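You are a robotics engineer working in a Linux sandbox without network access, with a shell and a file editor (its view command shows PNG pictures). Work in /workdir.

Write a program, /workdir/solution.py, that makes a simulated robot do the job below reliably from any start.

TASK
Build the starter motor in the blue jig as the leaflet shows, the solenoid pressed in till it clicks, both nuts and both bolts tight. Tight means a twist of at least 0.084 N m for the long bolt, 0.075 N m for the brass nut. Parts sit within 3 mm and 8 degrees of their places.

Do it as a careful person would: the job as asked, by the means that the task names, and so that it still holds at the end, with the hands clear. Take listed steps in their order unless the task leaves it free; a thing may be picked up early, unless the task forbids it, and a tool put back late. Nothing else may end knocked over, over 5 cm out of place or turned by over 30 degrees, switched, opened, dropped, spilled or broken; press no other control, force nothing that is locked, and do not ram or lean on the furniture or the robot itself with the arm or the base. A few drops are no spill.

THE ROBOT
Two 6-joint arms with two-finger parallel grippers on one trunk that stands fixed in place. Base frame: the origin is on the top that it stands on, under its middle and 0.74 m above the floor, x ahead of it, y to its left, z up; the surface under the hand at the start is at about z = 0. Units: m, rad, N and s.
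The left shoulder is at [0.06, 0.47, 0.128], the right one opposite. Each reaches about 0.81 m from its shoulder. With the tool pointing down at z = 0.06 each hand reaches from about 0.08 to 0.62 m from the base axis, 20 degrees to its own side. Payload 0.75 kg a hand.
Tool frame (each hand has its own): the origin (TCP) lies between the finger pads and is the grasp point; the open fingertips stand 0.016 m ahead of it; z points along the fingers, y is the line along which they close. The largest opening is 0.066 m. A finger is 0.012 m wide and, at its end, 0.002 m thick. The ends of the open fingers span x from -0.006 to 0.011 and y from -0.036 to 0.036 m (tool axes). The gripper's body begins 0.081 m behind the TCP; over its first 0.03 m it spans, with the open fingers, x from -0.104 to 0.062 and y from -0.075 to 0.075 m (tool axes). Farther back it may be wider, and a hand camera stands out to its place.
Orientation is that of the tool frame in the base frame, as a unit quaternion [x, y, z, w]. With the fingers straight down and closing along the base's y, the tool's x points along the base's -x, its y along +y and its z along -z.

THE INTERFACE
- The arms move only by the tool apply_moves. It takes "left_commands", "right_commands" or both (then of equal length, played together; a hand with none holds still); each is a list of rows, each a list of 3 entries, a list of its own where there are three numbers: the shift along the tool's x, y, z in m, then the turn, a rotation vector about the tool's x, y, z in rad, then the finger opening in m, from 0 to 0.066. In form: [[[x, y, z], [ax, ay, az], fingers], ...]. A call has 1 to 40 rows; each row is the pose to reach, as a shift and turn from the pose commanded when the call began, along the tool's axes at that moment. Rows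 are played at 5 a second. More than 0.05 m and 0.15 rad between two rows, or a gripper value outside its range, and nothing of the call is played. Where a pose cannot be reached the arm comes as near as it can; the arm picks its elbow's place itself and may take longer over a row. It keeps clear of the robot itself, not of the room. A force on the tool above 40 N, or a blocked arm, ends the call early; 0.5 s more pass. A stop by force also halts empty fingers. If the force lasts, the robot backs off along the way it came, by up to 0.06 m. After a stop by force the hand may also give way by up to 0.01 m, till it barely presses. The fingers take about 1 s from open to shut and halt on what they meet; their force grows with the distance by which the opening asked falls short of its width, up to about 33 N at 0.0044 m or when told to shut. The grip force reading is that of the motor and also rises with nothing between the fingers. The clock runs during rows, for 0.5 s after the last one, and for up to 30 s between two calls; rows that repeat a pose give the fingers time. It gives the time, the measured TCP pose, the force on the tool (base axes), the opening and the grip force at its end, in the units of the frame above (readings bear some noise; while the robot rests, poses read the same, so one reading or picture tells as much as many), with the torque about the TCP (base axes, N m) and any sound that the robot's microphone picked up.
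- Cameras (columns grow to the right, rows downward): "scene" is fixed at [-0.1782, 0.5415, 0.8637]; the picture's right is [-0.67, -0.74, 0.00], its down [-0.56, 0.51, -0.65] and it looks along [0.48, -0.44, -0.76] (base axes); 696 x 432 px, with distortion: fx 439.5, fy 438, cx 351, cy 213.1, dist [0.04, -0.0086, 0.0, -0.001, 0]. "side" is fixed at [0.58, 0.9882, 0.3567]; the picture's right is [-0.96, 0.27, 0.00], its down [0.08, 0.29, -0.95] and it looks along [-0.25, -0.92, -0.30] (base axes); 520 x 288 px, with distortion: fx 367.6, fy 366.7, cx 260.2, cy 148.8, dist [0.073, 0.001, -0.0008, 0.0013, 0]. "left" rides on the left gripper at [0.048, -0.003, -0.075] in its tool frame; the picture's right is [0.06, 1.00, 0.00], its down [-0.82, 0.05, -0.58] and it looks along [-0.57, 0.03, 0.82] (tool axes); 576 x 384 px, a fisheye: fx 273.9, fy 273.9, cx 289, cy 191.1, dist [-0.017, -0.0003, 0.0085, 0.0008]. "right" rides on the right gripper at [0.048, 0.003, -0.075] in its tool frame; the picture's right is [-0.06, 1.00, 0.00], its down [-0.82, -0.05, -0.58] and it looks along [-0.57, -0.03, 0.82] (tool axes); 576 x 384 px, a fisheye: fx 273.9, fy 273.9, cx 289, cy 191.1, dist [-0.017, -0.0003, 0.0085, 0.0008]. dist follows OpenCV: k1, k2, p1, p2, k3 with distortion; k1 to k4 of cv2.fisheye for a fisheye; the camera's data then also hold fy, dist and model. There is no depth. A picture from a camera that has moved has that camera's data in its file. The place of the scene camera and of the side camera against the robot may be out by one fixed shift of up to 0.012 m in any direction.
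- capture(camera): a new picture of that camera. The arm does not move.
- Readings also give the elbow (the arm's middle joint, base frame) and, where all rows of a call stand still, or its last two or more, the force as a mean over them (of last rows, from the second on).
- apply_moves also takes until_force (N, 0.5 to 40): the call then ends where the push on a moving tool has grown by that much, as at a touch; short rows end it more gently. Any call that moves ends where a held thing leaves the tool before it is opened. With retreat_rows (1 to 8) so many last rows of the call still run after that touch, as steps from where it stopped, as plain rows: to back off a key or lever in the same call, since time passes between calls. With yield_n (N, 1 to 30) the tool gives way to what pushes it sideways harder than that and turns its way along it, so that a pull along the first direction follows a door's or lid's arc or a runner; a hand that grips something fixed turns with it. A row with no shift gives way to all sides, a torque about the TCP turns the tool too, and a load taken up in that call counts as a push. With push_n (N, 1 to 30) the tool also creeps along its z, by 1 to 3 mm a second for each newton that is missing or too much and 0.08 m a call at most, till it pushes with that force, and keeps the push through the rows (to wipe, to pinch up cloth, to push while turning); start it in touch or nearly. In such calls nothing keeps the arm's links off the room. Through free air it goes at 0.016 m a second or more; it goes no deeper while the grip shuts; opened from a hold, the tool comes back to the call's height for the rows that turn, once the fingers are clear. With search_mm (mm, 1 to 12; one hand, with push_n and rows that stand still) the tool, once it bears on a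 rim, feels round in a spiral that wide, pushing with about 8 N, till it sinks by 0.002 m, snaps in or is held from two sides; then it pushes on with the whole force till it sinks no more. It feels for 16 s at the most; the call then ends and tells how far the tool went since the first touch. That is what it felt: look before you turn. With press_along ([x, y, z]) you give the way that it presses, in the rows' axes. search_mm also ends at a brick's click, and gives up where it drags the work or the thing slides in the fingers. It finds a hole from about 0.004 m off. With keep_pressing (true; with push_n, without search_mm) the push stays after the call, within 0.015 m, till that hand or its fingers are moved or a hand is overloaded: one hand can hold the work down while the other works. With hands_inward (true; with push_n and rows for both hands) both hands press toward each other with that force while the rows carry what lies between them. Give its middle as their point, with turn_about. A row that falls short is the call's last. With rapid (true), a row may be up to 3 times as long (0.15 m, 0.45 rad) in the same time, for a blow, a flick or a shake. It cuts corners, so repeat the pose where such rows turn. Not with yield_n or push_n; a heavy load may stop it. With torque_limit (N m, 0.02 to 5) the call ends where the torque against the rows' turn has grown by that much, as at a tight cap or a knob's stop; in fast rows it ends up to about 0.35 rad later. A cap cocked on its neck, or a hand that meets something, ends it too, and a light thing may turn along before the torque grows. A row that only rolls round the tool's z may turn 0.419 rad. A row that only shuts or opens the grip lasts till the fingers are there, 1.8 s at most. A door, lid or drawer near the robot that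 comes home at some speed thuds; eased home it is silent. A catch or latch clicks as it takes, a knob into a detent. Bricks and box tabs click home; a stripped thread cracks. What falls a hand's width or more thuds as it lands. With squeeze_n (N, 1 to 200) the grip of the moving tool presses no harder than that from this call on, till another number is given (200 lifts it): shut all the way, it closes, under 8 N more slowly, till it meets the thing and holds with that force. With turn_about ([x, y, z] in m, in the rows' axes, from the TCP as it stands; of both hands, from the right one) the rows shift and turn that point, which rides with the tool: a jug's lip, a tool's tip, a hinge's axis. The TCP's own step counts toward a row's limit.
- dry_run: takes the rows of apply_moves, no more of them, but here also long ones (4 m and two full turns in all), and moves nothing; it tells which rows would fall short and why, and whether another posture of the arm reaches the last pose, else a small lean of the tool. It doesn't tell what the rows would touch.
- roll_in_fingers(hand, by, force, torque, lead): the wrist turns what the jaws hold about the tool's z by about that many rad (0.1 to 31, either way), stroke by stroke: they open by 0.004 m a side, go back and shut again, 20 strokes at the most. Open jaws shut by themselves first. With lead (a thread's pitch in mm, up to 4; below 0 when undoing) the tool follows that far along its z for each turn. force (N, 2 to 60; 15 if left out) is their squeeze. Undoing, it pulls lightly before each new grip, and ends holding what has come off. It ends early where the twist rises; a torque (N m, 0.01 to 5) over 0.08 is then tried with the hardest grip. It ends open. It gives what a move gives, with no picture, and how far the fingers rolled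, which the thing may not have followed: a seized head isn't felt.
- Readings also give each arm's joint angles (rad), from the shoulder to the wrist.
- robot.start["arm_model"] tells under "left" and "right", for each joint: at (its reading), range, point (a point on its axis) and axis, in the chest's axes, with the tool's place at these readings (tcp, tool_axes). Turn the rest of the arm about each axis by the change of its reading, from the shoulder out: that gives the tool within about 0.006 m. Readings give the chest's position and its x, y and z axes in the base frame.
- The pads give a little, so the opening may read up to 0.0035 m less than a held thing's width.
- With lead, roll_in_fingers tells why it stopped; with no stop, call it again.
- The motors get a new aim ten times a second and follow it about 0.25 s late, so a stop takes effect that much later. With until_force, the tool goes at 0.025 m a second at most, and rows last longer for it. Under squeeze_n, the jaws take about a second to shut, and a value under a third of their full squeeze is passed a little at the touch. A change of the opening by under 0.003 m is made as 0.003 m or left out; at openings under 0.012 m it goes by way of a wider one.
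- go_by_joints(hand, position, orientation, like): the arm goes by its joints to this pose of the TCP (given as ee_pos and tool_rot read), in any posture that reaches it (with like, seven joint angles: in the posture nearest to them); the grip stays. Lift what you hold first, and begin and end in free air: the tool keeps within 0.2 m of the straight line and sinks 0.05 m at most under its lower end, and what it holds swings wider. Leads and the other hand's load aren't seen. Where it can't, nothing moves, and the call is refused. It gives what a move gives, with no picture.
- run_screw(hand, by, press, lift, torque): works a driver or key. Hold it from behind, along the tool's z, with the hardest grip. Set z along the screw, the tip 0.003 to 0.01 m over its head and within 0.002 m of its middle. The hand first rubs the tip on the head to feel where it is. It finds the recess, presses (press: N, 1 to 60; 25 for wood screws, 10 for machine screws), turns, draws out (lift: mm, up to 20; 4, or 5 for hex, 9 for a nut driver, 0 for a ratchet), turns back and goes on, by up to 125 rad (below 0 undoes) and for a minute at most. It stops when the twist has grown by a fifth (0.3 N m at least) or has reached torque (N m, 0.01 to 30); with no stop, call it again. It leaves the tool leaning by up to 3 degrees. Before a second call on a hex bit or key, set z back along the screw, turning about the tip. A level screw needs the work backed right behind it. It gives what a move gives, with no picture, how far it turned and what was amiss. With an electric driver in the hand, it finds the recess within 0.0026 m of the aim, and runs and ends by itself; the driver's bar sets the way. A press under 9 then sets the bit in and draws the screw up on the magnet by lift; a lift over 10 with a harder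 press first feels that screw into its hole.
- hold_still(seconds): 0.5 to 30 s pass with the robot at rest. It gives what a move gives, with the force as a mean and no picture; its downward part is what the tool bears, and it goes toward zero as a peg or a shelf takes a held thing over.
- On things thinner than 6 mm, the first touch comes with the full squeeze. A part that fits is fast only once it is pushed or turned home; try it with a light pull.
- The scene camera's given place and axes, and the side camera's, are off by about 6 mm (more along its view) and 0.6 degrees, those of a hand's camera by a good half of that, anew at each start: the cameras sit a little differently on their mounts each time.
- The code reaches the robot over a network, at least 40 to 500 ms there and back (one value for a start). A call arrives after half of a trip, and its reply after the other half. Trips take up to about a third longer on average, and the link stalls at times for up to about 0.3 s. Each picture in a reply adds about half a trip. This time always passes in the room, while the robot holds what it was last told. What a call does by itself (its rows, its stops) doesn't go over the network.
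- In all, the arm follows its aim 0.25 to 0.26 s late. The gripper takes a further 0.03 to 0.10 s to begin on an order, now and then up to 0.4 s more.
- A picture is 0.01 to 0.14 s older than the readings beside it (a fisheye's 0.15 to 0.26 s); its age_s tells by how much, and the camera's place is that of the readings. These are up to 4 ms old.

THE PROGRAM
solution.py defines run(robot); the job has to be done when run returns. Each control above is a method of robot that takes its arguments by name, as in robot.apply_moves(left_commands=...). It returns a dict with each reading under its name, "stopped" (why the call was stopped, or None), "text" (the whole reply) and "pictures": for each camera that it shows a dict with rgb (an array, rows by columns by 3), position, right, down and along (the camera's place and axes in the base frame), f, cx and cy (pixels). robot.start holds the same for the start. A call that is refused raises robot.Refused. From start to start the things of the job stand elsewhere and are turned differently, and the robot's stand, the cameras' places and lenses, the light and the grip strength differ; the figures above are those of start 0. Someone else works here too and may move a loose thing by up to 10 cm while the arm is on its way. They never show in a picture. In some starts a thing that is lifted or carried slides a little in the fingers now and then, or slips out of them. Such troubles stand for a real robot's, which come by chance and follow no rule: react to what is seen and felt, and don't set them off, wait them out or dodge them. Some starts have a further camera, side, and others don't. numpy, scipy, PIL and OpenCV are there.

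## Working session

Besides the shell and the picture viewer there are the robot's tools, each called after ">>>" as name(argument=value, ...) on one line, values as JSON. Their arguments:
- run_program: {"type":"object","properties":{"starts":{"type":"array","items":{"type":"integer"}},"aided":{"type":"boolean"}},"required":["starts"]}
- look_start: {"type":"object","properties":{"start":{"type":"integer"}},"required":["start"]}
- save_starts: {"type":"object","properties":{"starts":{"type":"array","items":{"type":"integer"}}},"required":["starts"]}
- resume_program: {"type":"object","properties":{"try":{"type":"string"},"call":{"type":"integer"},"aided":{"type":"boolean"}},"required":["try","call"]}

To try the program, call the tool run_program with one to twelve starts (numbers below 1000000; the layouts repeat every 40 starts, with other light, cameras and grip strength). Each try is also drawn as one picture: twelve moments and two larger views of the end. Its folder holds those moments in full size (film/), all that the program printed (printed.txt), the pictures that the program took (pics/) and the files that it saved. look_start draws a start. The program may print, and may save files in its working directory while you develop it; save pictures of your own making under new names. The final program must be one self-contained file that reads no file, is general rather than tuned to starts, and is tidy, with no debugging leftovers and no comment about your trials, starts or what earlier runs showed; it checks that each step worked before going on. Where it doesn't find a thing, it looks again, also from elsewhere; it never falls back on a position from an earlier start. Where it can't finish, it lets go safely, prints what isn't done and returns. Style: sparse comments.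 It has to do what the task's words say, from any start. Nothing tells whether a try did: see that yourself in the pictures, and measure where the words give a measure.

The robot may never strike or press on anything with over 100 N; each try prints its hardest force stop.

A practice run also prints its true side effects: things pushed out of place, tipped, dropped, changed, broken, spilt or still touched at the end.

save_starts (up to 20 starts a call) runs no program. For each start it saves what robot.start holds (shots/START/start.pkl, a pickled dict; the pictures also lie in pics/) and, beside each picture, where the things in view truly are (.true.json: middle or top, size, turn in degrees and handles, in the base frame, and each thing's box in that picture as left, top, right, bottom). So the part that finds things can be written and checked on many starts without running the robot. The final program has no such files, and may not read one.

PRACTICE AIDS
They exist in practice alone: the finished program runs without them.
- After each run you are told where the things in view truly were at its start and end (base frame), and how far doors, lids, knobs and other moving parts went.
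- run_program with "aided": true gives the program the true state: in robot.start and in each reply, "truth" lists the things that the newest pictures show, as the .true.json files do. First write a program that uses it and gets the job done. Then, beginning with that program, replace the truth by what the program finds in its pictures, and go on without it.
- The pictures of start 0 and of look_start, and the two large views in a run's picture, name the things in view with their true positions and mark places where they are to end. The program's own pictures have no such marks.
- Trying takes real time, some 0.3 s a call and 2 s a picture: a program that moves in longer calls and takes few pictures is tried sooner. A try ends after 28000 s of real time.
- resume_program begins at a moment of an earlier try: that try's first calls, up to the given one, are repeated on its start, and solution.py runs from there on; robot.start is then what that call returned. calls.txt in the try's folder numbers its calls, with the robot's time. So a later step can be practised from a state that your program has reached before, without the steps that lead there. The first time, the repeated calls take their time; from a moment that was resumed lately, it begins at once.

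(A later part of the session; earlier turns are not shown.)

```bash
cd /workdir; cat src/j_screws.py src/l_job.py
```

```text
# ---------------------------------------------------------------- nuts and bolts

class Thread:
    """A screw's pitch, the fingers' gap on its flats and on its flange, and the height for the fingertips, in mm."""

    def __init__(self, *sizes):
        self.pitch, self.flats, self.flange, self.hold = np.array(sizes) * MM


THREADS = {'nut': Thread(1.25, 12.3, 16.4, 4), 'bolt': Thread(0.8, 9.5, 12.9, 128.4)}
ENGAGED, LOOSE = 0.007, 0.0195
TWIST = 0.12


class Screwing:
    """Runs a screw down and tightens it with strokes of the wrist, telling its height by counting the turns."""

    def __init__(self, fitter, seat):
        self.fitter, self.room, self.screw, self.seat = fitter, fitter.room, seat.thing, seat
        self.thread, self.arm, self.slant = THREADS[seat.name], None, None
        self.left, self.higher, self.stalls, self.misses = ENGAGED, 0.0, 0, 0

    @property
    def height(self):
        return max(self.left, 0) + self.higher

    @property
    def place(self):
        return shift(*self.seat.at(-ENGAGED)[:3, 3]) @ shift(z=self.height)

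    def posture(self, arm, slant, back=0.0):
        """Joint angles that put the wrist's axis through the screw's flats."""
        flats = self.place @ shift(z=self.thread.hold + 0.002)
        return arm.solve(flats @ slant @ shift(z=0.002 - TIP - back - arm.tip[2, 3]) @ arm.tip)

    def window(self, arm, slant):
        """The best span for the wrist, one that keeps the fingers free and near level: its merit and both ends."""
        angles = np.linspace(-2.9, 2.9, 59)
        q = np.c_[np.tile(self.posture(arm, slant, 0.003)[:5], (len(angles), 1)), angles]
        free = np.min([self.room.clearance(arm, q, gap, 0.003, [self.screw], np.zeros((0, 4)))
                       for gap in (self.thread.flange, LOOSE)], 0)
        rocking = np.abs(arm.frames(q)[-1][:, 2, 1])
        merit = np.minimum(np.minimum(free / 0.003, (0.33 - rocking) / 0.12), 1)
        return max((merit[i:j + 1].min() + 0.25 * np.log(j - i) - 0.003 * abs(angles[i] - arm.q[5]), angles[i], angles[j])
                   for i in range(len(angles)) for j in range(i + 6, min(i + 47, len(angles))))

    def choose_hand(self):
        """Takes the hand and the slant that have the best window with the least lean and a bent elbow."""
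        tilts, ways = (a.ravel() for a in np.meshgrid(np.arange(0, 33, 2) * DEG, AZIMUTHS * DEG, indexing='ij'))
        slants, options = spin(2, ways) @ spin(1, tilts) @ spin(2, -ways) @ DOWN, []
        for arm in self.room.arms:
            arm.forget()
            q = np.array([self.posture(arm, slants, back) for back in (0, 0.015)]) * [1, 1, 1, 1, 1, 0]
            score = np.where(slack(q).min(0) > 0.02, -tilts - 2 * np.maximum(0.9 - q[0, :, 2], 0) ** 2, -np.inf)
            for _ in range(5):
                k = score.argmax()
                if np.isfinite(score[k]):
                    options.append((score[k] + 0.3 * self.window(arm, shift(z=-self.height) @ slants[k])[0], arm, slants[k]))
                score[slants[:, :3, 2] @ slants[k, :3, 2] > np.cos(4.5 * DEG)] = -np.inf
        if not options:
            raise Trouble(f'neither hand can turn the {self.screw.name}')
        _, self.arm, self.slant = max(options, key=lambda option: option[0])
        log('driver', self.arm.name, lean_of(self.slant @ DOWN) / DEG, self.posture(self.arm, self.slant)[2], np.array(self.window(self.arm, self.slant)) * [10, 57, 57])

    def look(self):
        """Finds where the hand stands to the motor."""
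        guess = Guess(self.place @ rz(heading(self.screw.T[:3, 0])), (0.0003, 0.0003, 0.002), (0.003, 0.003, 0.3))
        sights = self.fitter.study([View(self.arm)], {self.screw: [guess]}, self.seat.socket)
        log('  look', self.left / MM, self.higher / MM, tw(inv(self.place) @ guess.T)[:3], agreement(sights, self.screw), dev_screw(self.screw))
        self.screw.T = self.place @ rz(heading(guess.T[:3, 0]))
        if agreement(sights) < 0.25:
            self.arm.forget()
            raise Trouble("the motor isn't where it was")

    def centre(self):
        arm = self.arm
        for _ in range(6):
            q = np.r_[self.posture(arm, self.slant)[:5], arm.q[5]]
            miss = (arm.frames(q)[-1] - arm.tool)[:3, 3]
            log('  centre', miss / MM)
            if norm(miss * [1, 1, 0.7]) < 0.001:
                break
            arm.follow([q], 0.03)

    def feel(self):
        """The fingers' gap tells whether they hold the flats, or are too low or too high for that."""
        gap, thread = self.arm.gap, self.thread
        if gap < thread.flats - 0.0012:
            self.higher, self.misses = max(self.higher - 0.0012, -0.0015 - max(self.left, 0)), self.misses + 1
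            raise Trouble(f'the fingers came off the {self.screw.name}')
        if gap > thread.flange + 0.002:
            raise Trouble(f'the fingers met something beside the {self.screw.name}')
        self.misses, self.higher = 0, self.higher + 0.0004 if gap > thread.flange - 0.0009 else 0.96 * self.higher

    def open_fingers(self):
        for _ in range(2):
            if self.arm.gap < LOOSE - 0.0015 or self.arm.opening < LOOSE:
                self.arm.relax(LOOSE, squeeze_n=200)

    def twist_home(self, last):
        """Turns on slowly with the hardest grip; tells whether the twist stopped that twice running."""
        arm, stops = self.arm, 0
        arm.set_fingers(0, squeeze_n=200)
        while stops == 1 or not stops and arm.aimed[5] < last - 0.05:
            stopped = arm.roll(min(max(last, arm.q[5] + 0.3), JOINT_HIGH[5] + 0.1), 0.04, TWIST)
            log('  tighten', bool(stopped), arm.q[5] / DEG, arm.gap / MM, arm.torque[2])
            self.feel()
            stops = stops + 1 if 'torque' in stopped else 0
        return stops == 2

    def stroke(self, short):
        """Takes the screw anew and turns it; tells whether it came tight."""
        arm, per_radian = self.arm, self.thread.pitch / (2 * np.pi)
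        _, first, last = self.window(arm, self.slant)
        if arm.roll(first, 0.4, 0.12):
            raise Trouble('the open fingers caught on something')
        self.centre()
        last = min(last, first + (self.left - short) / per_radian + 0.1) if short else last
        near = self.left - (last - first) * per_radian < 0.0008
        arm.relax(0, squeeze_n=18 if near else 10)
        log('  grip', arm.gap / MM, arm.force)
        self.feel()
        start, stopped = arm.q[5], ''
        try:
            stopped = arm.roll(last, 0.12 if near else 0.4, 0.06)
            tight = 'torque' in stopped and self.twist_home(last)
        finally:
            share = 1 if arm.gap > self.thread.flats - 0.0012 else 0.7 if stopped else 0
            self.left -= (arm.q[5] - start) * per_radian * share
        log('stroke', first / DEG, last / DEG, (arm.q[5] - start) / DEG, tight, arm.gap / MM, arm.force, self.left / MM, (arm.tool[2, 3] - TIP - self.place[2, 3] - self.thread.hold) / MM)
        self.feel()
        self.open_fingers()
        self.stalls = self.stalls + 1 if tight else 0
        return tight

    def run(self, short=0.0):
        """Tells whether the screw is home and tight, or as far short of that as asked."""
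        self.choose_hand()
        arm, room = self.arm, self.room
        over = np.r_[self.posture(arm, self.slant, 0.015)[:5], self.window(arm, self.slant)[1]]
        room.make_way(arm, [over, np.r_[over[:5], over[5] + 2], np.r_[over[:5], over[5] + 4]])
        arm.set_fingers(LOOSE + 0.004)
        room.travel(arm, over)
        self.look()
        try:
            self.centre()
            arm.set_fingers(LOOSE)
            looked = np.inf
            while self.left > (short or -ENGAGED):
                if self.left < looked - 0.002:
                    self.look()
                    looked = self.left
                if self.stroke(short):
                    if self.left > 0.002 and self.stalls < 3:
                        raise Trouble(f'the {self.screw.name} stalled early')
                    return True
            return bool(short)
        finally:
            self.open_fingers()
            arm.go(arm.tool @ shift(z=-0.025), 0.06)
            self.screw.T = self.place @ rz(heading(self.screw.T[:3, 0]))


# ---------------------------------------------------------------- the job

def seats():
    """The leaflet's steps."""
    return [
        Seat('nose', 'jig', (0, 0, 42.9), [19]),
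        Seat('pinion', 'nose', (0, 0, -22.8), [97], drop=24),
        Seat('ring', 'nose', (0, 0, 55.6), [17], hides=['pinion']),
        Seat('carrier', 'nose', (0, 0, -1.1), [88, 66], drop=24),
        *[Seat('planet', 'carrier', (*pin, 64.7), [21], drop=9) for pin in PLANET_PINS],
        Seat('bearing', 'nose', (0, 0, 77.6), [9], slop=1.5, hides=['carrier', 'planet']),
        Seat('armature', 'nose', (0, 0, 63.6), [31]),
        Seat('barrel', 'nose', (0, 0, 67.6), [122, 26], hides=['ring', 'bearing']),
        Seat('plunger', 'nose', (*SIDE_BORE, 41.2), [31], drop=12),
        Seat('solenoid', 'nose', (*SIDE_BORE, 62), [31, 11], hides=['plunger']),
        Seat('brushes', 'nose', (0, 0, 157.6), [36, 20]),
        Seat('nut', 'solenoid', (*STUDS[0], 89.8), [14], drop=9),
        Seat('nut', 'solenoid', (*STUDS[1], 87), [16.8], drop=9),
        Seat('cover', 'nose', (0, 0, 157.4), [33, 15], hides=['armature']),
        *[Seat('bolt', 'nose', (*ear, 63.9), [123, 7], slop=1.9, through='cover') for ear in EARS]]


class Job:
    def __init__(self, robot):
        self.room, self.todo = Room(robot), []
        self.fitter = Fitter(self.room)
        *parts, one, other = seats()
        self.catch = next(seat for seat in parts if seat.name == 'solenoid')
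        for seat in parts:
            after = {'solenoid': ['click'], 'nut': ['tighten']}.get(seat.name, [])
            self.todo += [(action, seat) for action in ['place', *after]]
        self.todo += [('place', one), ('place', other), ('snug', other), ('tighten', one), ('tighten', other)]

    def work(self):
        if not self.room.things:
            survey(self.room, ['rack', 'pad', 'stand', *(seat.name for seat in seats())])
        while self.todo:
            action, seat = self.todo[0]
            checkpoint(self, action + ' ' + seat.name)
            getattr(self, action)(seat)
            self.todo.pop(0)
            self.mend()

    def mend(self):
        """Presses the solenoid in again if it was heard to pop out."""
        if not self.room.latched and ('click', self.catch) not in self.todo:
            self.click(self.catch)

    def loose(self, seat):
        """The part to take next; it is looked for if it has got lost, and elsewhere if it can't be taken where it seems to be."""
        things = [t for t in self.room.named(seat.name) if not t.seated]
        thing = min(things, key=lambda t: (not t.lost, norm(t.middle - seat.on.middle)))
        thing.tries += 1
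        shunned = [thing.middle] * (thing.tries == 5)
        thing.lost |= bool(shunned)
        if thing.lost and norm((thing.middle - seat.at(0)[:3, 3])[:2]) < 0.04:
            self.fitter.look_into(thing, seat)
        for way, spots in zip(WAYS_OF_LOOKING, (shunned, [])):
            if thing.lost:
                search(self.room, thing, way, spots)
        return thing

    def carry(self, thing, seat, failed):
        """Takes a part to its seat or, where it has to be taken anew for that, to a free spot on the bench."""
        fitter = self.fitter
        examine(self.room, thing)
        plan = Plan(self.room, thing, seat)
        arm, k, way, direct = plan.pick(failed)
        failed.append((arm, k))
        fitter.take(arm, thing, plan.part.tools[k], plan.part.widths[k], *way)
        for _ in range(3 * direct):
            arm.forget()
            if way := plan.way_in(arm):
                try:
                    fitter.insert(arm, seat, *way)
                    fitter.inspect(thing, seat)
                    return
                except Trouble as trouble:
                    log('TROUBLE in insert', trouble)
                    if not arm.held:
                        raise
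                    fitter.withdraw(arm)
        fitter.set_down(arm, Plan(self.room, thing, seat) if direct else plan)
        failed.clear()

    def empty_hands(self, seat):
        for arm in self.room.arms:
            if arm.held:
                self.fitter.withdraw(arm)
                self.fitter.set_down(arm, Plan(self.room, arm.held, seat))

    def place(self, seat):
        seat.find_in(self.room)
        if seat is self.catch:
            self.room.sounds.clear()
        failed, reason = [], "it didn't stay there"
        for _ in range(12):
            try:
                self.empty_hands(seat)
                thing = self.loose(seat)
                if thing.lost:
                    reason = "it wasn't found"
                    break
                if not thing.seated:
                    self.carry(thing, seat, failed)
                if thing.seated:
                    seat.thing, seat.screwing = thing, None
                    for other in self.room.things:
                        other.covered |= other.name in seat.hides
                    return
            except Trouble as trouble:
                reason = trouble
                log('TROUBLE', trouble)
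                dev_trouble(self)
        raise Trouble(f"the {seat.name} couldn't be put in its place: {reason}")

    def click(self, seat):
        for attempt in range(5):
            if self.room.latched:
                seat.thing.T = shift(z=seat.at(-0.0012)[2, 3] - seat.thing.T[2, 3]) @ seat.thing.T
                return
            if attempt and not self.fitter.look_into(seat.thing, seat):
                self.place(seat)
            with contextlib.suppress(Trouble):
                self.fitter.click_in(seat.thing, seat.on)
        if not self.room.latched:
            raise Trouble("the solenoid didn't click")

    def snug(self, seat):
        """Leaves a bolt just short of home, so that the cover stays level while the other one is tightened."""
        self.tighten(seat, 0.0018)

    def tighten(self, seat, short=0.0):
        """Runs a screw home; one that is gone, or whose thread hasn't caught, is put on anew."""
        reason = "it didn't come tight"
        for _ in range(16):
            screwing = seat.screwing = seat.screwing or Screwing(self.fitter, seat)
            try:
                if screwing.run(short):
                    return
            except Trouble as trouble:
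                reason = trouble
                log('TROUBLE', trouble)
                dev_trouble(self)
            if screwing.misses > 4 or screwing.left <= -ENGAGED:
                if screwing.misses <= 4 and screwing.higher < 0.003:
                    break
                seat.thing.seated, seat.thing.lost, seat.thing.T = False, True, seat.at(0)
                self.place(seat)
        raise Trouble(f"a {seat.name} didn't run home: {reason}")

    def clear_away(self):
        """Sets down what is still held and takes both hands away."""
        for _ in range(2):
            with contextlib.suppress(Trouble):
                if self.todo:
                    self.empty_hands(self.todo[0][1])
        for arm in self.room.arms:
            with contextlib.suppress(Trouble):
                if arm.held:
                    self.fitter.lower(arm, lambda z, T=arm.part: shift(z=z - T[2, 3]) @ T, 0)
                    self.fitter.let_go(arm, 0.01)
                self.room.rise(arm)
            with contextlib.suppress(Trouble):
                self.room.park(arm)


def run(robot):
    job = Job(robot)
    try:
        job.work()
        print('The starter motor is built.')
    except Trouble as trouble:
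        print(f'Stopped: {trouble}. Not done:', ', '.join(f'{action} {seat.name}' for action, seat in job.todo))
    finally:
        job.clear_away()
```

```bash
cd /workdir; cat src/e_arm.py src/f_room.py
```

```text
# ---------------------------------------------------------------- arms

ELBOW, FOREARM, HAND = np.array([0.0596, 0, 0.3]), 0.3, 0.1997
JOINT_AXES = (2, 1, 1, 2, 1, 2)
JOINT_LOW = np.array([-2.9, -1.5, 0.45, -2.3, 0.25, -2.98])
JOINT_HIGH = np.array([2.9, 1.18, 2.9, 2.3, 2.14, 2.98])
STIFFNESS = np.array([43, 200, 210, 10, 37, 10.0])
PLAY = np.array([1.8, 9, 5.8, 2, 3.6, 1.5]) * MM
DOWN = np.diag([-1.0, 1, -1, 1])
OPEN = 0.066


class Trouble(Exception):
    """A step didn't go as planned."""


def spin(axis, angles):
    T = np.tile(np.eye(4), np.shape(angles) + (1, 1))
    a, b = (axis + 1) % 3, (axis + 2) % 3
    T[..., a, a] = T[..., b, b] = np.cos(angles)
    T[..., b, a] = np.sin(angles)
    T[..., a, b] = -T[..., b, a]
    return T


def links(base, q):
    """The frame after each joint; the last is the tool's."""
    frames, T = [], base
    for j, axis in enumerate(JOINT_AXES):
        T = T @ pose({2: ELBOW, 3: FOREARM * EZ, 5: HAND * EZ}.get(j, 0)) @ spin(axis, q[..., j])
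        frames.append(T)
    return frames


def joints_for(T):
    """Joint angles for tool poses in the shoulder's frame; a pose out of reach gives a straight elbow."""
    x, y, z = np.moveaxis(T[..., :3, 3] - HAND * T[..., :3, 2], -1, 0)
    upper, bend, span = norm(ELBOW), np.arctan2(ELBOW[0], ELBOW[2]), np.sqrt(x * x + y * y + z * z)
    a = np.arccos(np.clip((upper ** 2 + span ** 2 - FOREARM ** 2) / (2 * upper * span), -1, 1))
    b = np.arccos(np.clip((span ** 2 - upper ** 2 - FOREARM ** 2) / (2 * upper * FOREARM), -1, 1))
    waist, shoulder, elbow = np.arctan2(y, x), np.arctan2(np.hypot(x, y), z) - a - bend, b + bend
    M = spin(1, -shoulder - elbow) @ spin(2, -waist) @ T
    return np.stack([waist, shoulder, elbow, np.arctan2(M[..., 1, 2], M[..., 0, 2]),
                     np.arccos(np.clip(M[..., 2, 2], -1, 1)), np.arctan2(M[..., 2, 1], -M[..., 2, 0])], -1)


def slack(q):
    """How far joint angles are from their nearest limit."""
    return np.minimum(q - JOINT_LOW, JOINT_HIGH - q).min(-1)


def jacobian(frames):
    """Twist of the tool, in its own frame, per turn of each joint."""
    back = inv(frames[-1])
    return np.array([adjoint(back @ T)[:, 3 + axis] for T, axis in zip(frames, JOINT_AXES)]).T


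def steps_between(poses):
    moves = np.linalg.norm(np.diff(poses[:, :3, 3], axis=0), axis=1)
    cosines = (np.einsum('nij,nij->n', poses[1:, :3, :3], poses[:-1, :3, :3]) - 1) / 2
    return moves, np.arccos(np.clip(cosines, -1, 1))


class Arm:
    """One arm. Poses are true ones: the readings, corrected by what the cameras have shown."""

    def __init__(self, robot, name, sounds):
        self.robot, self.name, self.side, self.sounds = robot, name, 1 if name == 'left' else -1, sounds
        self.shoulder = pose(np.add(robot.start['chest position'], (0.06, 0.47 * self.side, 0)))
        self.base = self.fitted = self.shoulder
        self.zero, self.tip = np.zeros(6), np.eye(4)
        self.read(robot.start)
        self.aim, self.aimed, self.opening = self.reading, self.q, OPEN
        self.mount = inv(self.reading) @ Picture(robot.start['pictures'][name]).given
        self.sag, self.play, self.doubt = np.array([0, -9, -7, 0, -3, 0]) * MM, PLAY.copy(), 3.0
        self.adrift, self.sighted, self.pressing = True, None, False
        self.held, self.grip, self.width, self.held_gap, self.load = None, None, 0.0, 0.0, 0.0

    def read(self, reply):
        def get(key):
            return np.array(reply[f'{self.name}_{key}'], float)

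        self.reading = pose(get('ee_pos'), Rotation.from_quat(get('tool_rot')).as_matrix())
        q = get('joint angles')[[0, 1, 3, 4, 5, 6]] * np.where(np.array(JOINT_AXES) == 2, -self.side, 1)
        frames = links(self.shoulder, q)
        self.q = q + np.linalg.pinv(jacobian(frames)[:3], 0.05) @ (inv(frames[-1]) @ self.reading)[:3, 3]
        self.gap, self.force, self.torque = float(get('finger_gap')), get('wrist_force'), get('torque')
        self.squeeze = float(get('grip_force'))

    def frames(self, q):
        frames = links(self.base, q + self.zero)
        return frames[:-1] + [frames[-1] @ self.tip]

    @property
    def tool(self):
        return self.frames(self.q)[-1]

    def solve(self, T):
        return joints_for(inv(self.base) @ T @ inv(self.tip)) - self.zero

    def correct(self, tool):
        """Takes this as the tool's true pose, for moves nearby."""
        self.base, self.sighted = twist(untwist(tool @ inv(self.tool) @ self.base)), self.q

    def forget(self):
        self.base, self.sighted = self.fitted, None

    def hold(self, thing, grip, width, weight):
        self.held, self.grip, self.width, self.held_gap = thing, grip, width, self.gap
        self.load, self.doubt, thing.tries = weight, self.doubt + 1, 0

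    def release(self):
        thing = self.held
        thing.T = self.part
        self.held, self.load = None, 0.0
        return thing

    @property
    def part(self):
        """The pose of the held part."""
        return self.tool @ self.grip

    @property
    def foot(self):
        return self.part[:3, 3]

    def line(self, T, step=0.012):
        """Joint angles along the straight line from the tool to T."""
        start = self.tool
        move = untwist(inv(start) @ T)
        n = int(max(norm(move[:3]) / step, norm(move[3:]) / (step * 8))) + 1
        path = self.solve(np.array([start @ twist(move * (i + 1) / n) for i in range(n)]))
        if slack(path).min() < -0.06 or np.abs(np.diff(np.r_[[self.q], path], axis=0)).max() > 0.6:
            raise Trouble(f"the {self.name} arm can't reach along that line")
        return path

    def give(self, q, force, ahead=0.0):
        """How far the joints' aims must lead for the tool to exert this force, so far ahead of its origin."""
        frames = self.frames(q)
        frames[-1] = frames[-1] @ shift(z=ahead)
        return jacobian(frames)[:3].T @ (force @ frames[-1][:3, :3]) / STIFFNESS

    def _paced(self, path, speed):
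        """One set of joint angles per row, at this speed, slowing toward the end."""
        path = np.r_[[self.q], path]
        fine = np.concatenate([np.linspace(a, b, int(np.abs(b - a).max() / 0.02) + 1, endpoint=False)
                               for a, b in zip(path, path[1:])] + [path[-1:]])
        moves, turns = steps_between(links(self.shoulder, fine)[-1])
        rows = np.r_[0, np.cumsum(np.max([moves / (0.2 * speed), turns / min(0.135, 3 * speed),
                                          np.abs(np.diff(fine, axis=0)).max(1) / min(0.2, 0.04 + 0.75 * speed)], 0) + 1e-9)]
        marks = np.linspace(0, rows[-1], int(rows[-1]) + 2)
        if rows[-1] > 0.5:
            marks = np.r_[marks[:-1], marks[-1] - marks[1] * np.array([0.45, 0.12, 0])]
        return np.array([np.interp(marks, rows, column) for column in fine.T]).T

    def follow(self, path, speed=0.2, free=True):
        """Plays a joint path, leading each joint by its friction; in free air, learns from how it ends."""
        points = self._paced(np.array(path), speed)
        ways, way = [], np.zeros(6)
        for i, step in enumerate(np.diff(points, axis=0)):
            ahead = points[min(i + 6, len(points) - 1)] - points[i]
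            way = np.where((np.abs(ahead) > 0.0004) & (ahead * step > 0), np.sign(step), way)
            ways.append(way)
        borne = np.linspace(self.give(points[0], self.load * EZ), self.give(points[-1], self.load * EZ), len(ways))
        idle = np.clip((self.aimed - self.q - self.sag - borne[0]) / self.play, -0.6, 0.6)
        ways = np.array(ways)
        aims = points[1:] + self.sag + borne + self.play * np.where(ways == 0, idle, ways)
        whole = self._send(aims)
        self.doubt += 0.03 + min(1.0, 2 * np.abs(points[-1] - points[0]).max() ** 2)
        if whole and free:
            way = way * (np.abs(points[-1] - points[max(0, len(points) - 7)]) > 0.0004)
            surprise = np.clip(self.aimed - self.q - self.sag - borne[-1] - self.play * way, -0.03, 0.03) * (way != 0)
            gain = self.doubt / (self.doubt + 1)
            self.sag, self.doubt = self.sag + gain * surprise, gain
            far = np.abs(points[-1] - points[0]) > 0.008
            self.play = np.clip(self.play + 0.06 * (1 - gain) * surprise * way * far, 0.6 * PLAY, 1.5 * PLAY)
        return whole

    def _send(self, aims, **limits):
        aims = np.r_[[self.aimed], aims]
        moves, turns = steps_between(links(self.shoulder, aims)[-1])
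        parts = np.maximum(moves / 0.046, turns / 0.14).astype(int) + 1
        aims = np.concatenate([np.linspace(a, b, n + 1)[1:] for a, b, n in zip(aims, aims[1:], parts)])
        for batch in np.array_split(aims, -(-len(aims) // 40)):
            poses = links(self.shoulder, batch)[-1]
            rows = [[xi[:3].tolist(), xi[3:].tolist(), self.opening] for xi in map(untwist, inv(self.aim) @ poses)]
            reply = self.call('apply_moves', **{f'{self.name}_commands': rows}, **limits)
            self.aim, self.aimed = poses[-1], batch[-1]
            if reply['stopped'] or 'short' in reply['text']:
                self.lose_aim()
                return False
        return True

    def call(self, control, **arguments):
        try:
            reply = getattr(self.robot, control)(**arguments)
        except self.robot.Refused as refusal:
            raise Trouble(f'a move was refused: {refusal}') from None
        self.read(reply)
        self.sounds += re.findall(r'\b(snap|click|pop)\b', reply['text'])
        if self.held and (self.gap < max(self.held_gap - 0.004, 0.0008) or 'left the tool' in reply['text']):
            thing = self.release()
            thing.lost = True
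            self.lose_aim()
            raise Trouble(f'the {thing.name} slipped out of the fingers')
        return reply

    def lose_aim(self, aimed=None):
        """After a stop the motors keep their lead, but their aims are known only roughly."""
        self.aimed = self.q + self.sag + self.give(self.q, self.load * EZ) if aimed is None else aimed
        self.aim, self.adrift, self.doubt = links(self.shoulder, self.aimed)[-1], True, self.doubt + 1

    def find_aim(self):
        """In free air, makes the robot's commanded pose a known one again."""
        if self.adrift:
            self.aimed = np.clip(self.aimed, JOINT_LOW, JOINT_HIGH)
            aim = links(self.shoulder, self.aimed)[-1]
            self.call('go_by_joints', hand=self.name, position=aim[:3, 3].tolist(),
                      orientation=Rotation.from_matrix(aim[:3, :3]).as_quat().tolist(),
                      like=np.insert(self.aimed * np.where(np.array(JOINT_AXES) == 2, -self.side, 1), 2, 0).tolist())
            self.aim, self.adrift = aim, False

    def go(self, T, speed=0.1, within=None, free=True):
        """Moves the tool straight to T and corrects it to come within that distance, unless something is in its way."""
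        sag, whole, last = self.sag, self.follow(self.line(T), speed, free), np.inf
        for _ in range(5 if within else 0):
            miss = norm(untwist(inv(self.tool) @ T) * [1, 1, 1, 0.04, 0.04, 0.04])
            if miss < within or not whole:
                break
            if miss > max(0.005, 0.85 * last):
                self.sag = sag
                return False
            whole, last = self.follow(self.line(T), 0.03), miss
        return whole

    def hover(self, T, within=0.0007):
        """Brings the held part to a pose nearby."""
        for _ in range(4):
            if norm(untwist(inv(T) @ self.part) * [1, 1, 0.5, 0.04, 0.04, 0.02]) > within:
                self.go(T @ inv(self.grip), 0.03)

    def press(self, q, force):
        """Makes the fingertips, which rest on something in this posture, bear straight down with this force."""
        aim = np.clip(q + self.sag - self.give(q, force * EZ, 0.016), JOINT_LOW, JOINT_HIGH)
        self._send(np.linspace(self.aimed, aim, 7)[[1, 2, 3, 4, 5, 6, 6, 6]])
        self.pressing = force > 0

    def roll(self, to, step, limit):
        """Turns the last joint alone to this angle, or till the torque has grown by the limit; tells why it stopped early."""
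        angles = np.linspace(0, to - self.aimed[5], int(abs(to - self.aimed[5]) / step) + 2)[1:41].tolist()
        rows = [[[0, 0, 0], [0, 0, angle], self.opening] for angle in angles]
        stopped = self.call('apply_moves', **{f'{self.name}_commands': rows}, torque_limit=limit)['stopped'] or ''
        self.aim, self.aimed = self.aim @ rz(angles[-1]), self.aimed + angles[-1] * np.eye(6)[5]
        if stopped:
            self.lose_aim(np.r_[self.aimed[:5], self.q[5]])
            if 'torque' not in stopped and 'left the tool' not in stopped:
                raise Trouble(f'the {self.name} wrist was stopped')
        return stopped

    def relax(self, opening, **limits):
        """Moves the fingers while the joints' aims go to where friction holds the arm best."""
        self.opening = min(opening, OPEN)
        self._send((self.q + self.sag)[None], **limits)

    def set_fingers(self, opening, **limits):
        self.opening = min(opening, OPEN)
        self._send(self.aimed[None], **limits)

    def picture(self):
        return Picture(self.robot.capture(camera=self.name)['pictures'][self.name])


# ---------------------------------------------------------------- the room and routes through it

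POSTS = np.array([(0, 0, 0.03, 0.065), *[(-0.17 * z, 0, z, 0.045) for z in np.arange(0.09, 0.7, 0.05)],
                  *[(0.06, y, z, r) for y in (-0.47, 0.47) for z, r in ((-0.13, 0.175), (0.05, 0.085), (0.11, 0.08))]])
HAND_BALLS = np.array([(0, 0, -0.01, 0.04), (0, 0.03, -0.05, 0.04), (0, -0.03, -0.05, 0.04), (0, 0.05, -0.095, 0.04),
                       (0, -0.05, -0.095, 0.04), (0.04, 0, -0.085, 0.035), (-0.065, 0, -0.125, 0.06),
                       (0, 0, -0.14, 0.05), (0, 0, -0.2, 0.055)])
UPPER_ARM = np.array([(0, 0, 0.19), (0, 0, 0.25), (0, 0, 0.3)])
LOWER_ARM = np.array([(0, 0, z) for z in np.linspace(0, 0.3, 7)])
LINK_RADIUS = 0.06
PAD, PAD_HALF, TIP = 0.0014, 0.007, 0.0178


class Thing:
    def __init__(self, name, T, lost=False):
        self.name, self.shape, self.T, self.lost = name, shape_of(name), T, lost
        self.seated = self.covered = self.examined = False
        self.tries = 0

    @property
    def middle(self):
        return apply(self.T, self.shape.middle)


def thinned(points, size):
    return points[np.unique(np.floor(points / size), axis=0, return_index=True)[1]]


@functools.cache
def finger_points():
    shape = shape_of('fingerp')
    points = np.r_[shape.points, shape.skin]
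    tip = points[:, 2] > -0.008
    pad = [(x, y, z) for x in np.linspace(PAD - PAD_HALF, PAD + PAD_HALF, 5) for y in (0, 0.003) for z in TIP - np.arange(3) * 0.0035]
    return np.r_[pad, thinned(points[tip], 0.0035), thinned(points[~tip], 0.009)]


def hand_points(gap):
    """Points on the hand in the tool's axes, each with the room that it needs."""
    finger, palm = finger_points() + gap / 2 * EY, shape_of('palm').skin
    return np.r_[finger, finger * [1, -1, 1], palm], np.r_[np.zeros(2 * len(finger)), np.full(len(palm), 0.006)]


def link_points(frames):
    return np.concatenate([apply(frames[1], UPPER_ARM), apply(frames[2], LOWER_ARM)], -2)


class Room:
    """Both arms and all that is known to stand around them."""

    def __init__(self, robot):
        self.robot, self.things, self.sounds = robot, [], []
        self.arms = [Arm(robot, name, self.sounds) for name in ('left', 'right')]
        self.floor, self.wall = 0.155, np.array([1, 0, 0, 0.68])
        self.posts, self.errors, self.rng = POSTS, np.zeros(42), np.random.default_rng(0)

    @property
    def latched(self):
        """Whether a catch was heard to take, and not to pop out since."""
        return bool(self.sounds) and self.sounds[-1] != 'pop'

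    def other(self, arm):
        return self.arms[arm is self.arms[0]]

    def named(self, name):
        return [t for t in self.things if t.name == name]

    def learn(self, views):
        """Fits the joints' zeros, both ends of each arm and the trunk's place to the true tool poses of these views."""
        prior = np.repeat([0.012, 0.035, 0.003, 0.003, 0.003, 0.004] * 2, 3)
        prior = np.r_[prior, 0.02, 0.02, 0.001, 0.001, 0.001, 0.05] ** -2
        for arm in self.arms:
            arm.forget()
        for _ in range(3):
            H, b = np.diag(prior), -prior * self.errors
            for view in views:
                arm, A = view.arm, np.zeros((6, 42))
                frames, first = arm.frames(view.q), 18 * self.arms.index(arm)
                back = inv(frames[-1])
                A[:, first:first + 18] = np.c_[jacobian(frames), adjoint(back @ arm.base), np.eye(6)]
                A[:, 36:], miss = adjoint(back), untwist(back @ view.tool.T)
                weight = np.linalg.inv(view.tool.spread + np.diag([0.0007] * 3 + [0.003] * 3) ** 2)
                weight /= max(1, miss @ weight @ miss / 30) ** 0.5
                H, b = H + A.T @ weight @ A, b + A.T @ weight @ miss
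            self.errors += np.linalg.solve(H, b)
            trunk = twist(self.errors[36:])
            for arm, x in zip(self.arms, self.errors[:36].reshape(2, 18)):
                arm.base = arm.fitted = trunk @ arm.shoulder @ twist(x[6:12])
                arm.zero, arm.tip = x[:6].copy(), twist(x[12:])
        self.posts = np.c_[apply(trunk, POSTS[:, :3]), POSTS[:, 3]]

    def balls(self, arm, q):
        """The arm at q, with what it holds, as rows of x, y, z and radius."""
        frames = arm.frames(q)
        joints = link_points(frames)
        balls = [np.c_[joints, np.full(len(joints), LINK_RADIUS)],
                 np.c_[apply(frames[-1], HAND_BALLS[:, :3]), HAND_BALLS[:, 3]]]
        if arm.held:
            balls.append([[*apply(frames[-1] @ arm.grip, arm.held.shape.middle), arm.held.shape.radius]])
        return np.concatenate(balls)

    def clearance(self, arm, q, gap, most=0.02, skip=(), balls=None, load=True):
        """The free room around the arm in each of the postures q, up to most."""
        frames = arm.frames(np.atleast_2d(q))
        points, radii = hand_points(gap)
        if arm.held and load:
            skin = apply(arm.grip, thinned(arm.held.shape.skin, 0.008))
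            points, radii = np.r_[points, skin], np.r_[radii, np.zeros(len(skin))]
        points = np.concatenate([apply(frames[-1], points), link_points(frames)], 1).astype('f4')
        radii = np.r_[radii, np.full(points.shape[1] - len(radii), LINK_RADIUS)].astype('f4')
        free = np.minimum(np.minimum(points[..., 2] - self.floor, self.wall[3] - points @ self.wall[:3]) - radii, most).min(1)
        other = self.other(arm)
        balls = np.r_[self.posts, self.balls(other, other.q) if balls is None else balls]
        coarse = np.concatenate([apply(frames[-1], HAND_BALLS[:, :3]), link_points(frames)], 1)
        sizes = np.r_[HAND_BALLS[:, 3], np.full(coarse.shape[1] - len(HAND_BALLS), LINK_RADIUS)]
        near = np.linalg.norm(coarse[:, :, None] - balls[:, :3], axis=-1) - sizes[:, None] - balls[:, 3]
        for ball in np.flatnonzero(near.min((0, 1)) < most + 0.1):
            k = np.flatnonzero(near[..., ball].min(1) < most + 0.1)
            away = np.linalg.norm(points[k] - balls[ball, :3].astype('f4'), axis=-1) - radii - balls[ball, 3]
            free[k] = np.minimum(free[k], away.min(1))
        low, high = points.min(1) - LINK_RADIUS - most, points.max(1) + LINK_RADIUS + most
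        for thing in self.things:
            shape, middle = thing.shape, thing.middle
            k = np.flatnonzero(((middle + shape.radius > low) & (middle - shape.radius < high)).all(1) & (free > -0.004))
            if thing is arm.held or thing in skip or thing.covered or thing.lost or not len(k):
                continue
            local = apply(inv(thing.T).astype('f4'), points[k])
            rough = np.maximum(shape.low.astype('f4') - local, local - shape.high.astype('f4')).max(-1) - radii
            i, j = np.nonzero(rough < free[k, None])
            if len(i):
                np.minimum.at(free, k[i], shape.distance(local[i, j], most + radii[j].max()) - radii[j])
        return free

    def lift(self, thing):
        """How far a thing has to rise to come out of whatever it stands in."""
        near = [t for t in self.things if t is not thing and not t.lost and norm(t.middle - thing.middle) < 0.2]
        skin = apply(thing.T, thinned(thing.shape.skin, 0.004))
        for rise in np.arange(0.02, 0.14, 0.005):
            if all(t.shape.distance(apply(inv(t.T), skin + rise * EZ), 0.005).min() > 0.004 for t in near):
                break
        return rise + 0.01

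    def route(self, arm, goal, level, margin=0.02):
        """A joint path to the goal that keeps clear of everything; if level, the tool keeps its slant."""
        gap, ends = max(arm.gap, arm.opening) if not arm.held else arm.gap, np.array([arm.q, goal])
        tight = self.clearance(arm, ends, gap, margin)
        tools = arm.frames(ends)[-1]

        def levelled(q):
            if not level:
                return q
            T = arm.frames(q)[-1]
            up = T[:, :3, :3] @ tools[1, 2, :3]
            T[:, :3, :3] = Rotation.from_rotvec(unit(np.cross(up, EZ)) * np.arccos(np.clip(up[:, 2:], -1, 1))).as_matrix() @ T[:, :3, :3]
            return np.clip(arm.solve(T), JOINT_LOW + 0.02, JOINT_HIGH - 0.02)

        def passes(q):
            T = arm.frames(q)[-1]
            away = np.linalg.norm(T[:, None, :3, 3] - tools[:, :3, 3], axis=-1)
            need = np.minimum((np.minimum(0.7 * tight, tight - 0.002) + 0.2 * away).min(1), margin - 1e-4)
            return (self.clearance(arm, q, gap, margin) >= need) & ((T[:, 2, :3] @ tools[1, 2, :3] > 0.99) | (not level))

        def leg(a, b):
            """The postures from a to b, or None if that way isn't free."""
            q = levelled(np.linspace(a, b, int(np.abs((b - a) * [1, 1, 1, 0.5, 0.5, 0.3]).max() / 0.03) + 2))
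            smooth = np.abs(np.diff(np.r_[[a], q, [b]], axis=0)).max() < 0.4
            return q if smooth and (len(q) < 8 or passes(q[2::4]).all()) and passes(q).all() else None

        nodes, known = ends, {(0, 1): leg(*ends)}
        if known[0, 1] is not None:
            return np.r_[known[0, 1], [goal]]
        for spread in (0.3, 0.6, 1.0, 1.0):
            share = np.clip(self.rng.uniform(-0.3, 1.3, (60, 1)), 0, 1)
            fresh = ends[0] + share * (ends[1] - ends[0]) + self.rng.normal(0, spread, (60, 6)) * [0.3, 0.3, 0.4, 0.3, 0.4, 0.3]
            fresh[:, 1] -= spread * self.rng.uniform(0, 0.7, 60)
            exits = [arm.solve(shift(z=up) @ T @ shift(z=-back)) for T in tools
                     for up, back in ((0, 0.06 * spread), (0.1 * spread, 0.1 * spread), (0.15 * spread, 0))]
            fresh = levelled(np.clip(np.r_[fresh, exits], JOINT_LOW + 0.05, JOINT_HIGH - 0.05))
            nodes = np.r_[nodes, fresh[passes(fresh)]]
            cost = np.linalg.norm((nodes[:, None] - nodes) * [1, 1, 1, 0.5, 0.5, 0.3], axis=-1) ** 1.1 + 0.05
            for _ in range(60):
                for (i, j), way in known.items():
                    cost[i, j] = cost[j, i] = 0 if way is None else cost[i, j]
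                before = dijkstra(cost, indices=0, return_predecessors=True)[1]
                if before[1] < 0:
                    break
                path = [1]
                while path[0]:
                    path.insert(0, before[path[0]])
                for pair in zip(path, path[1:]):
                    if pair not in known:
                        known[pair] = leg(*nodes[list(pair)])
                    if known[pair] is None:
                        break
                else:
                    return np.concatenate([known[pair] for pair in zip(path, path[1:])] + [[goal]])
        if level:
            return self.route(arm, goal, False, margin)
        raise Trouble(f'no free way for the {arm.name} arm')

    def travel(self, arm, goal, first=True):
        """Takes the arm to a posture, once more and slowly if it is stopped; if it comes first, the other one makes way."""
        other, speed = self.other(arm), 0.22 / (1 + arm.load / 8)
        for near, pace in ((0.01, speed), (0.08, speed / 3), (0.08, None)):
            if np.abs(goal - arm.q).max() < near:
                return
            if not pace:
                raise Trouble(f'the {arm.name} arm was stopped on its way')
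            if arm.adrift and self.clearance(arm, arm.q, arm.gap, 0.01)[0] > 0.008:
                with contextlib.suppress(Trouble):
                    arm.find_aim()
            level = bool(arm.held) and arm.tool[2, :3] @ arm.frames(goal)[-1][2, :3] > 0.985
            try:
                path = self.route(arm, goal, level)
            except Trouble:
                if not first or other.pressing:
                    raise
                self.park(other, False)
                path = self.route(arm, goal, level)
            if all(arm.follow(piece, pace) for piece in np.array_split(path, 2 if arm.held and len(path) > 12 else 1)):
                return

    def visit(self, arm, postures, balls=None):
        """Brings the open hand to the first of these postures that has room; tells whether it could."""
        batches = np.array_split(postures, len(postures) // 25 + 1)
        free = (q[self.clearance(arm, q, OPEN, 0.03, balls=balls) > 0.025] for q in batches if len(q))
        for q in itertools.islice((q[0] for q in free if len(q)), 4):
            with contextlib.suppress(Trouble):
                self.travel(arm, q, balls is None)
                return True
        return False

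    def rise(self, arm):
        """Lifts a low hand straight up or back, where it has room for that."""
        for T in (shift(z=0.1) @ arm.tool, shift(z=0.05) @ arm.tool @ shift(z=-0.05), arm.tool @ shift(z=-0.06)):
            with contextlib.suppress(Trouble):
                if arm.tool[2, 3] > 0.18 or self.clearance(arm, arm.line(T)[1:], arm.gap, 0.005).min() > 0.002 and arm.go(T):
                    return

    def park(self, arm, first=True):
        self.travel(arm, np.array([-0.2 * arm.side, -0.45, 1.9, 0, 1.3, 0]), first)

    def make_way(self, arm, postures):
        """Parks the other arm if it stands near any of these postures."""
        other = self.other(arm)
        theirs, mine = self.balls(other, other.q), np.concatenate([self.balls(arm, q) for q in postures])
        apart = np.linalg.norm(mine[:, None, :3] - theirs[:, :3], axis=-1) - mine[:, 3:] - theirs[:, 3]
        if apart.min() < 0.03 and not other.pressing:
            self.park(other, False)
```

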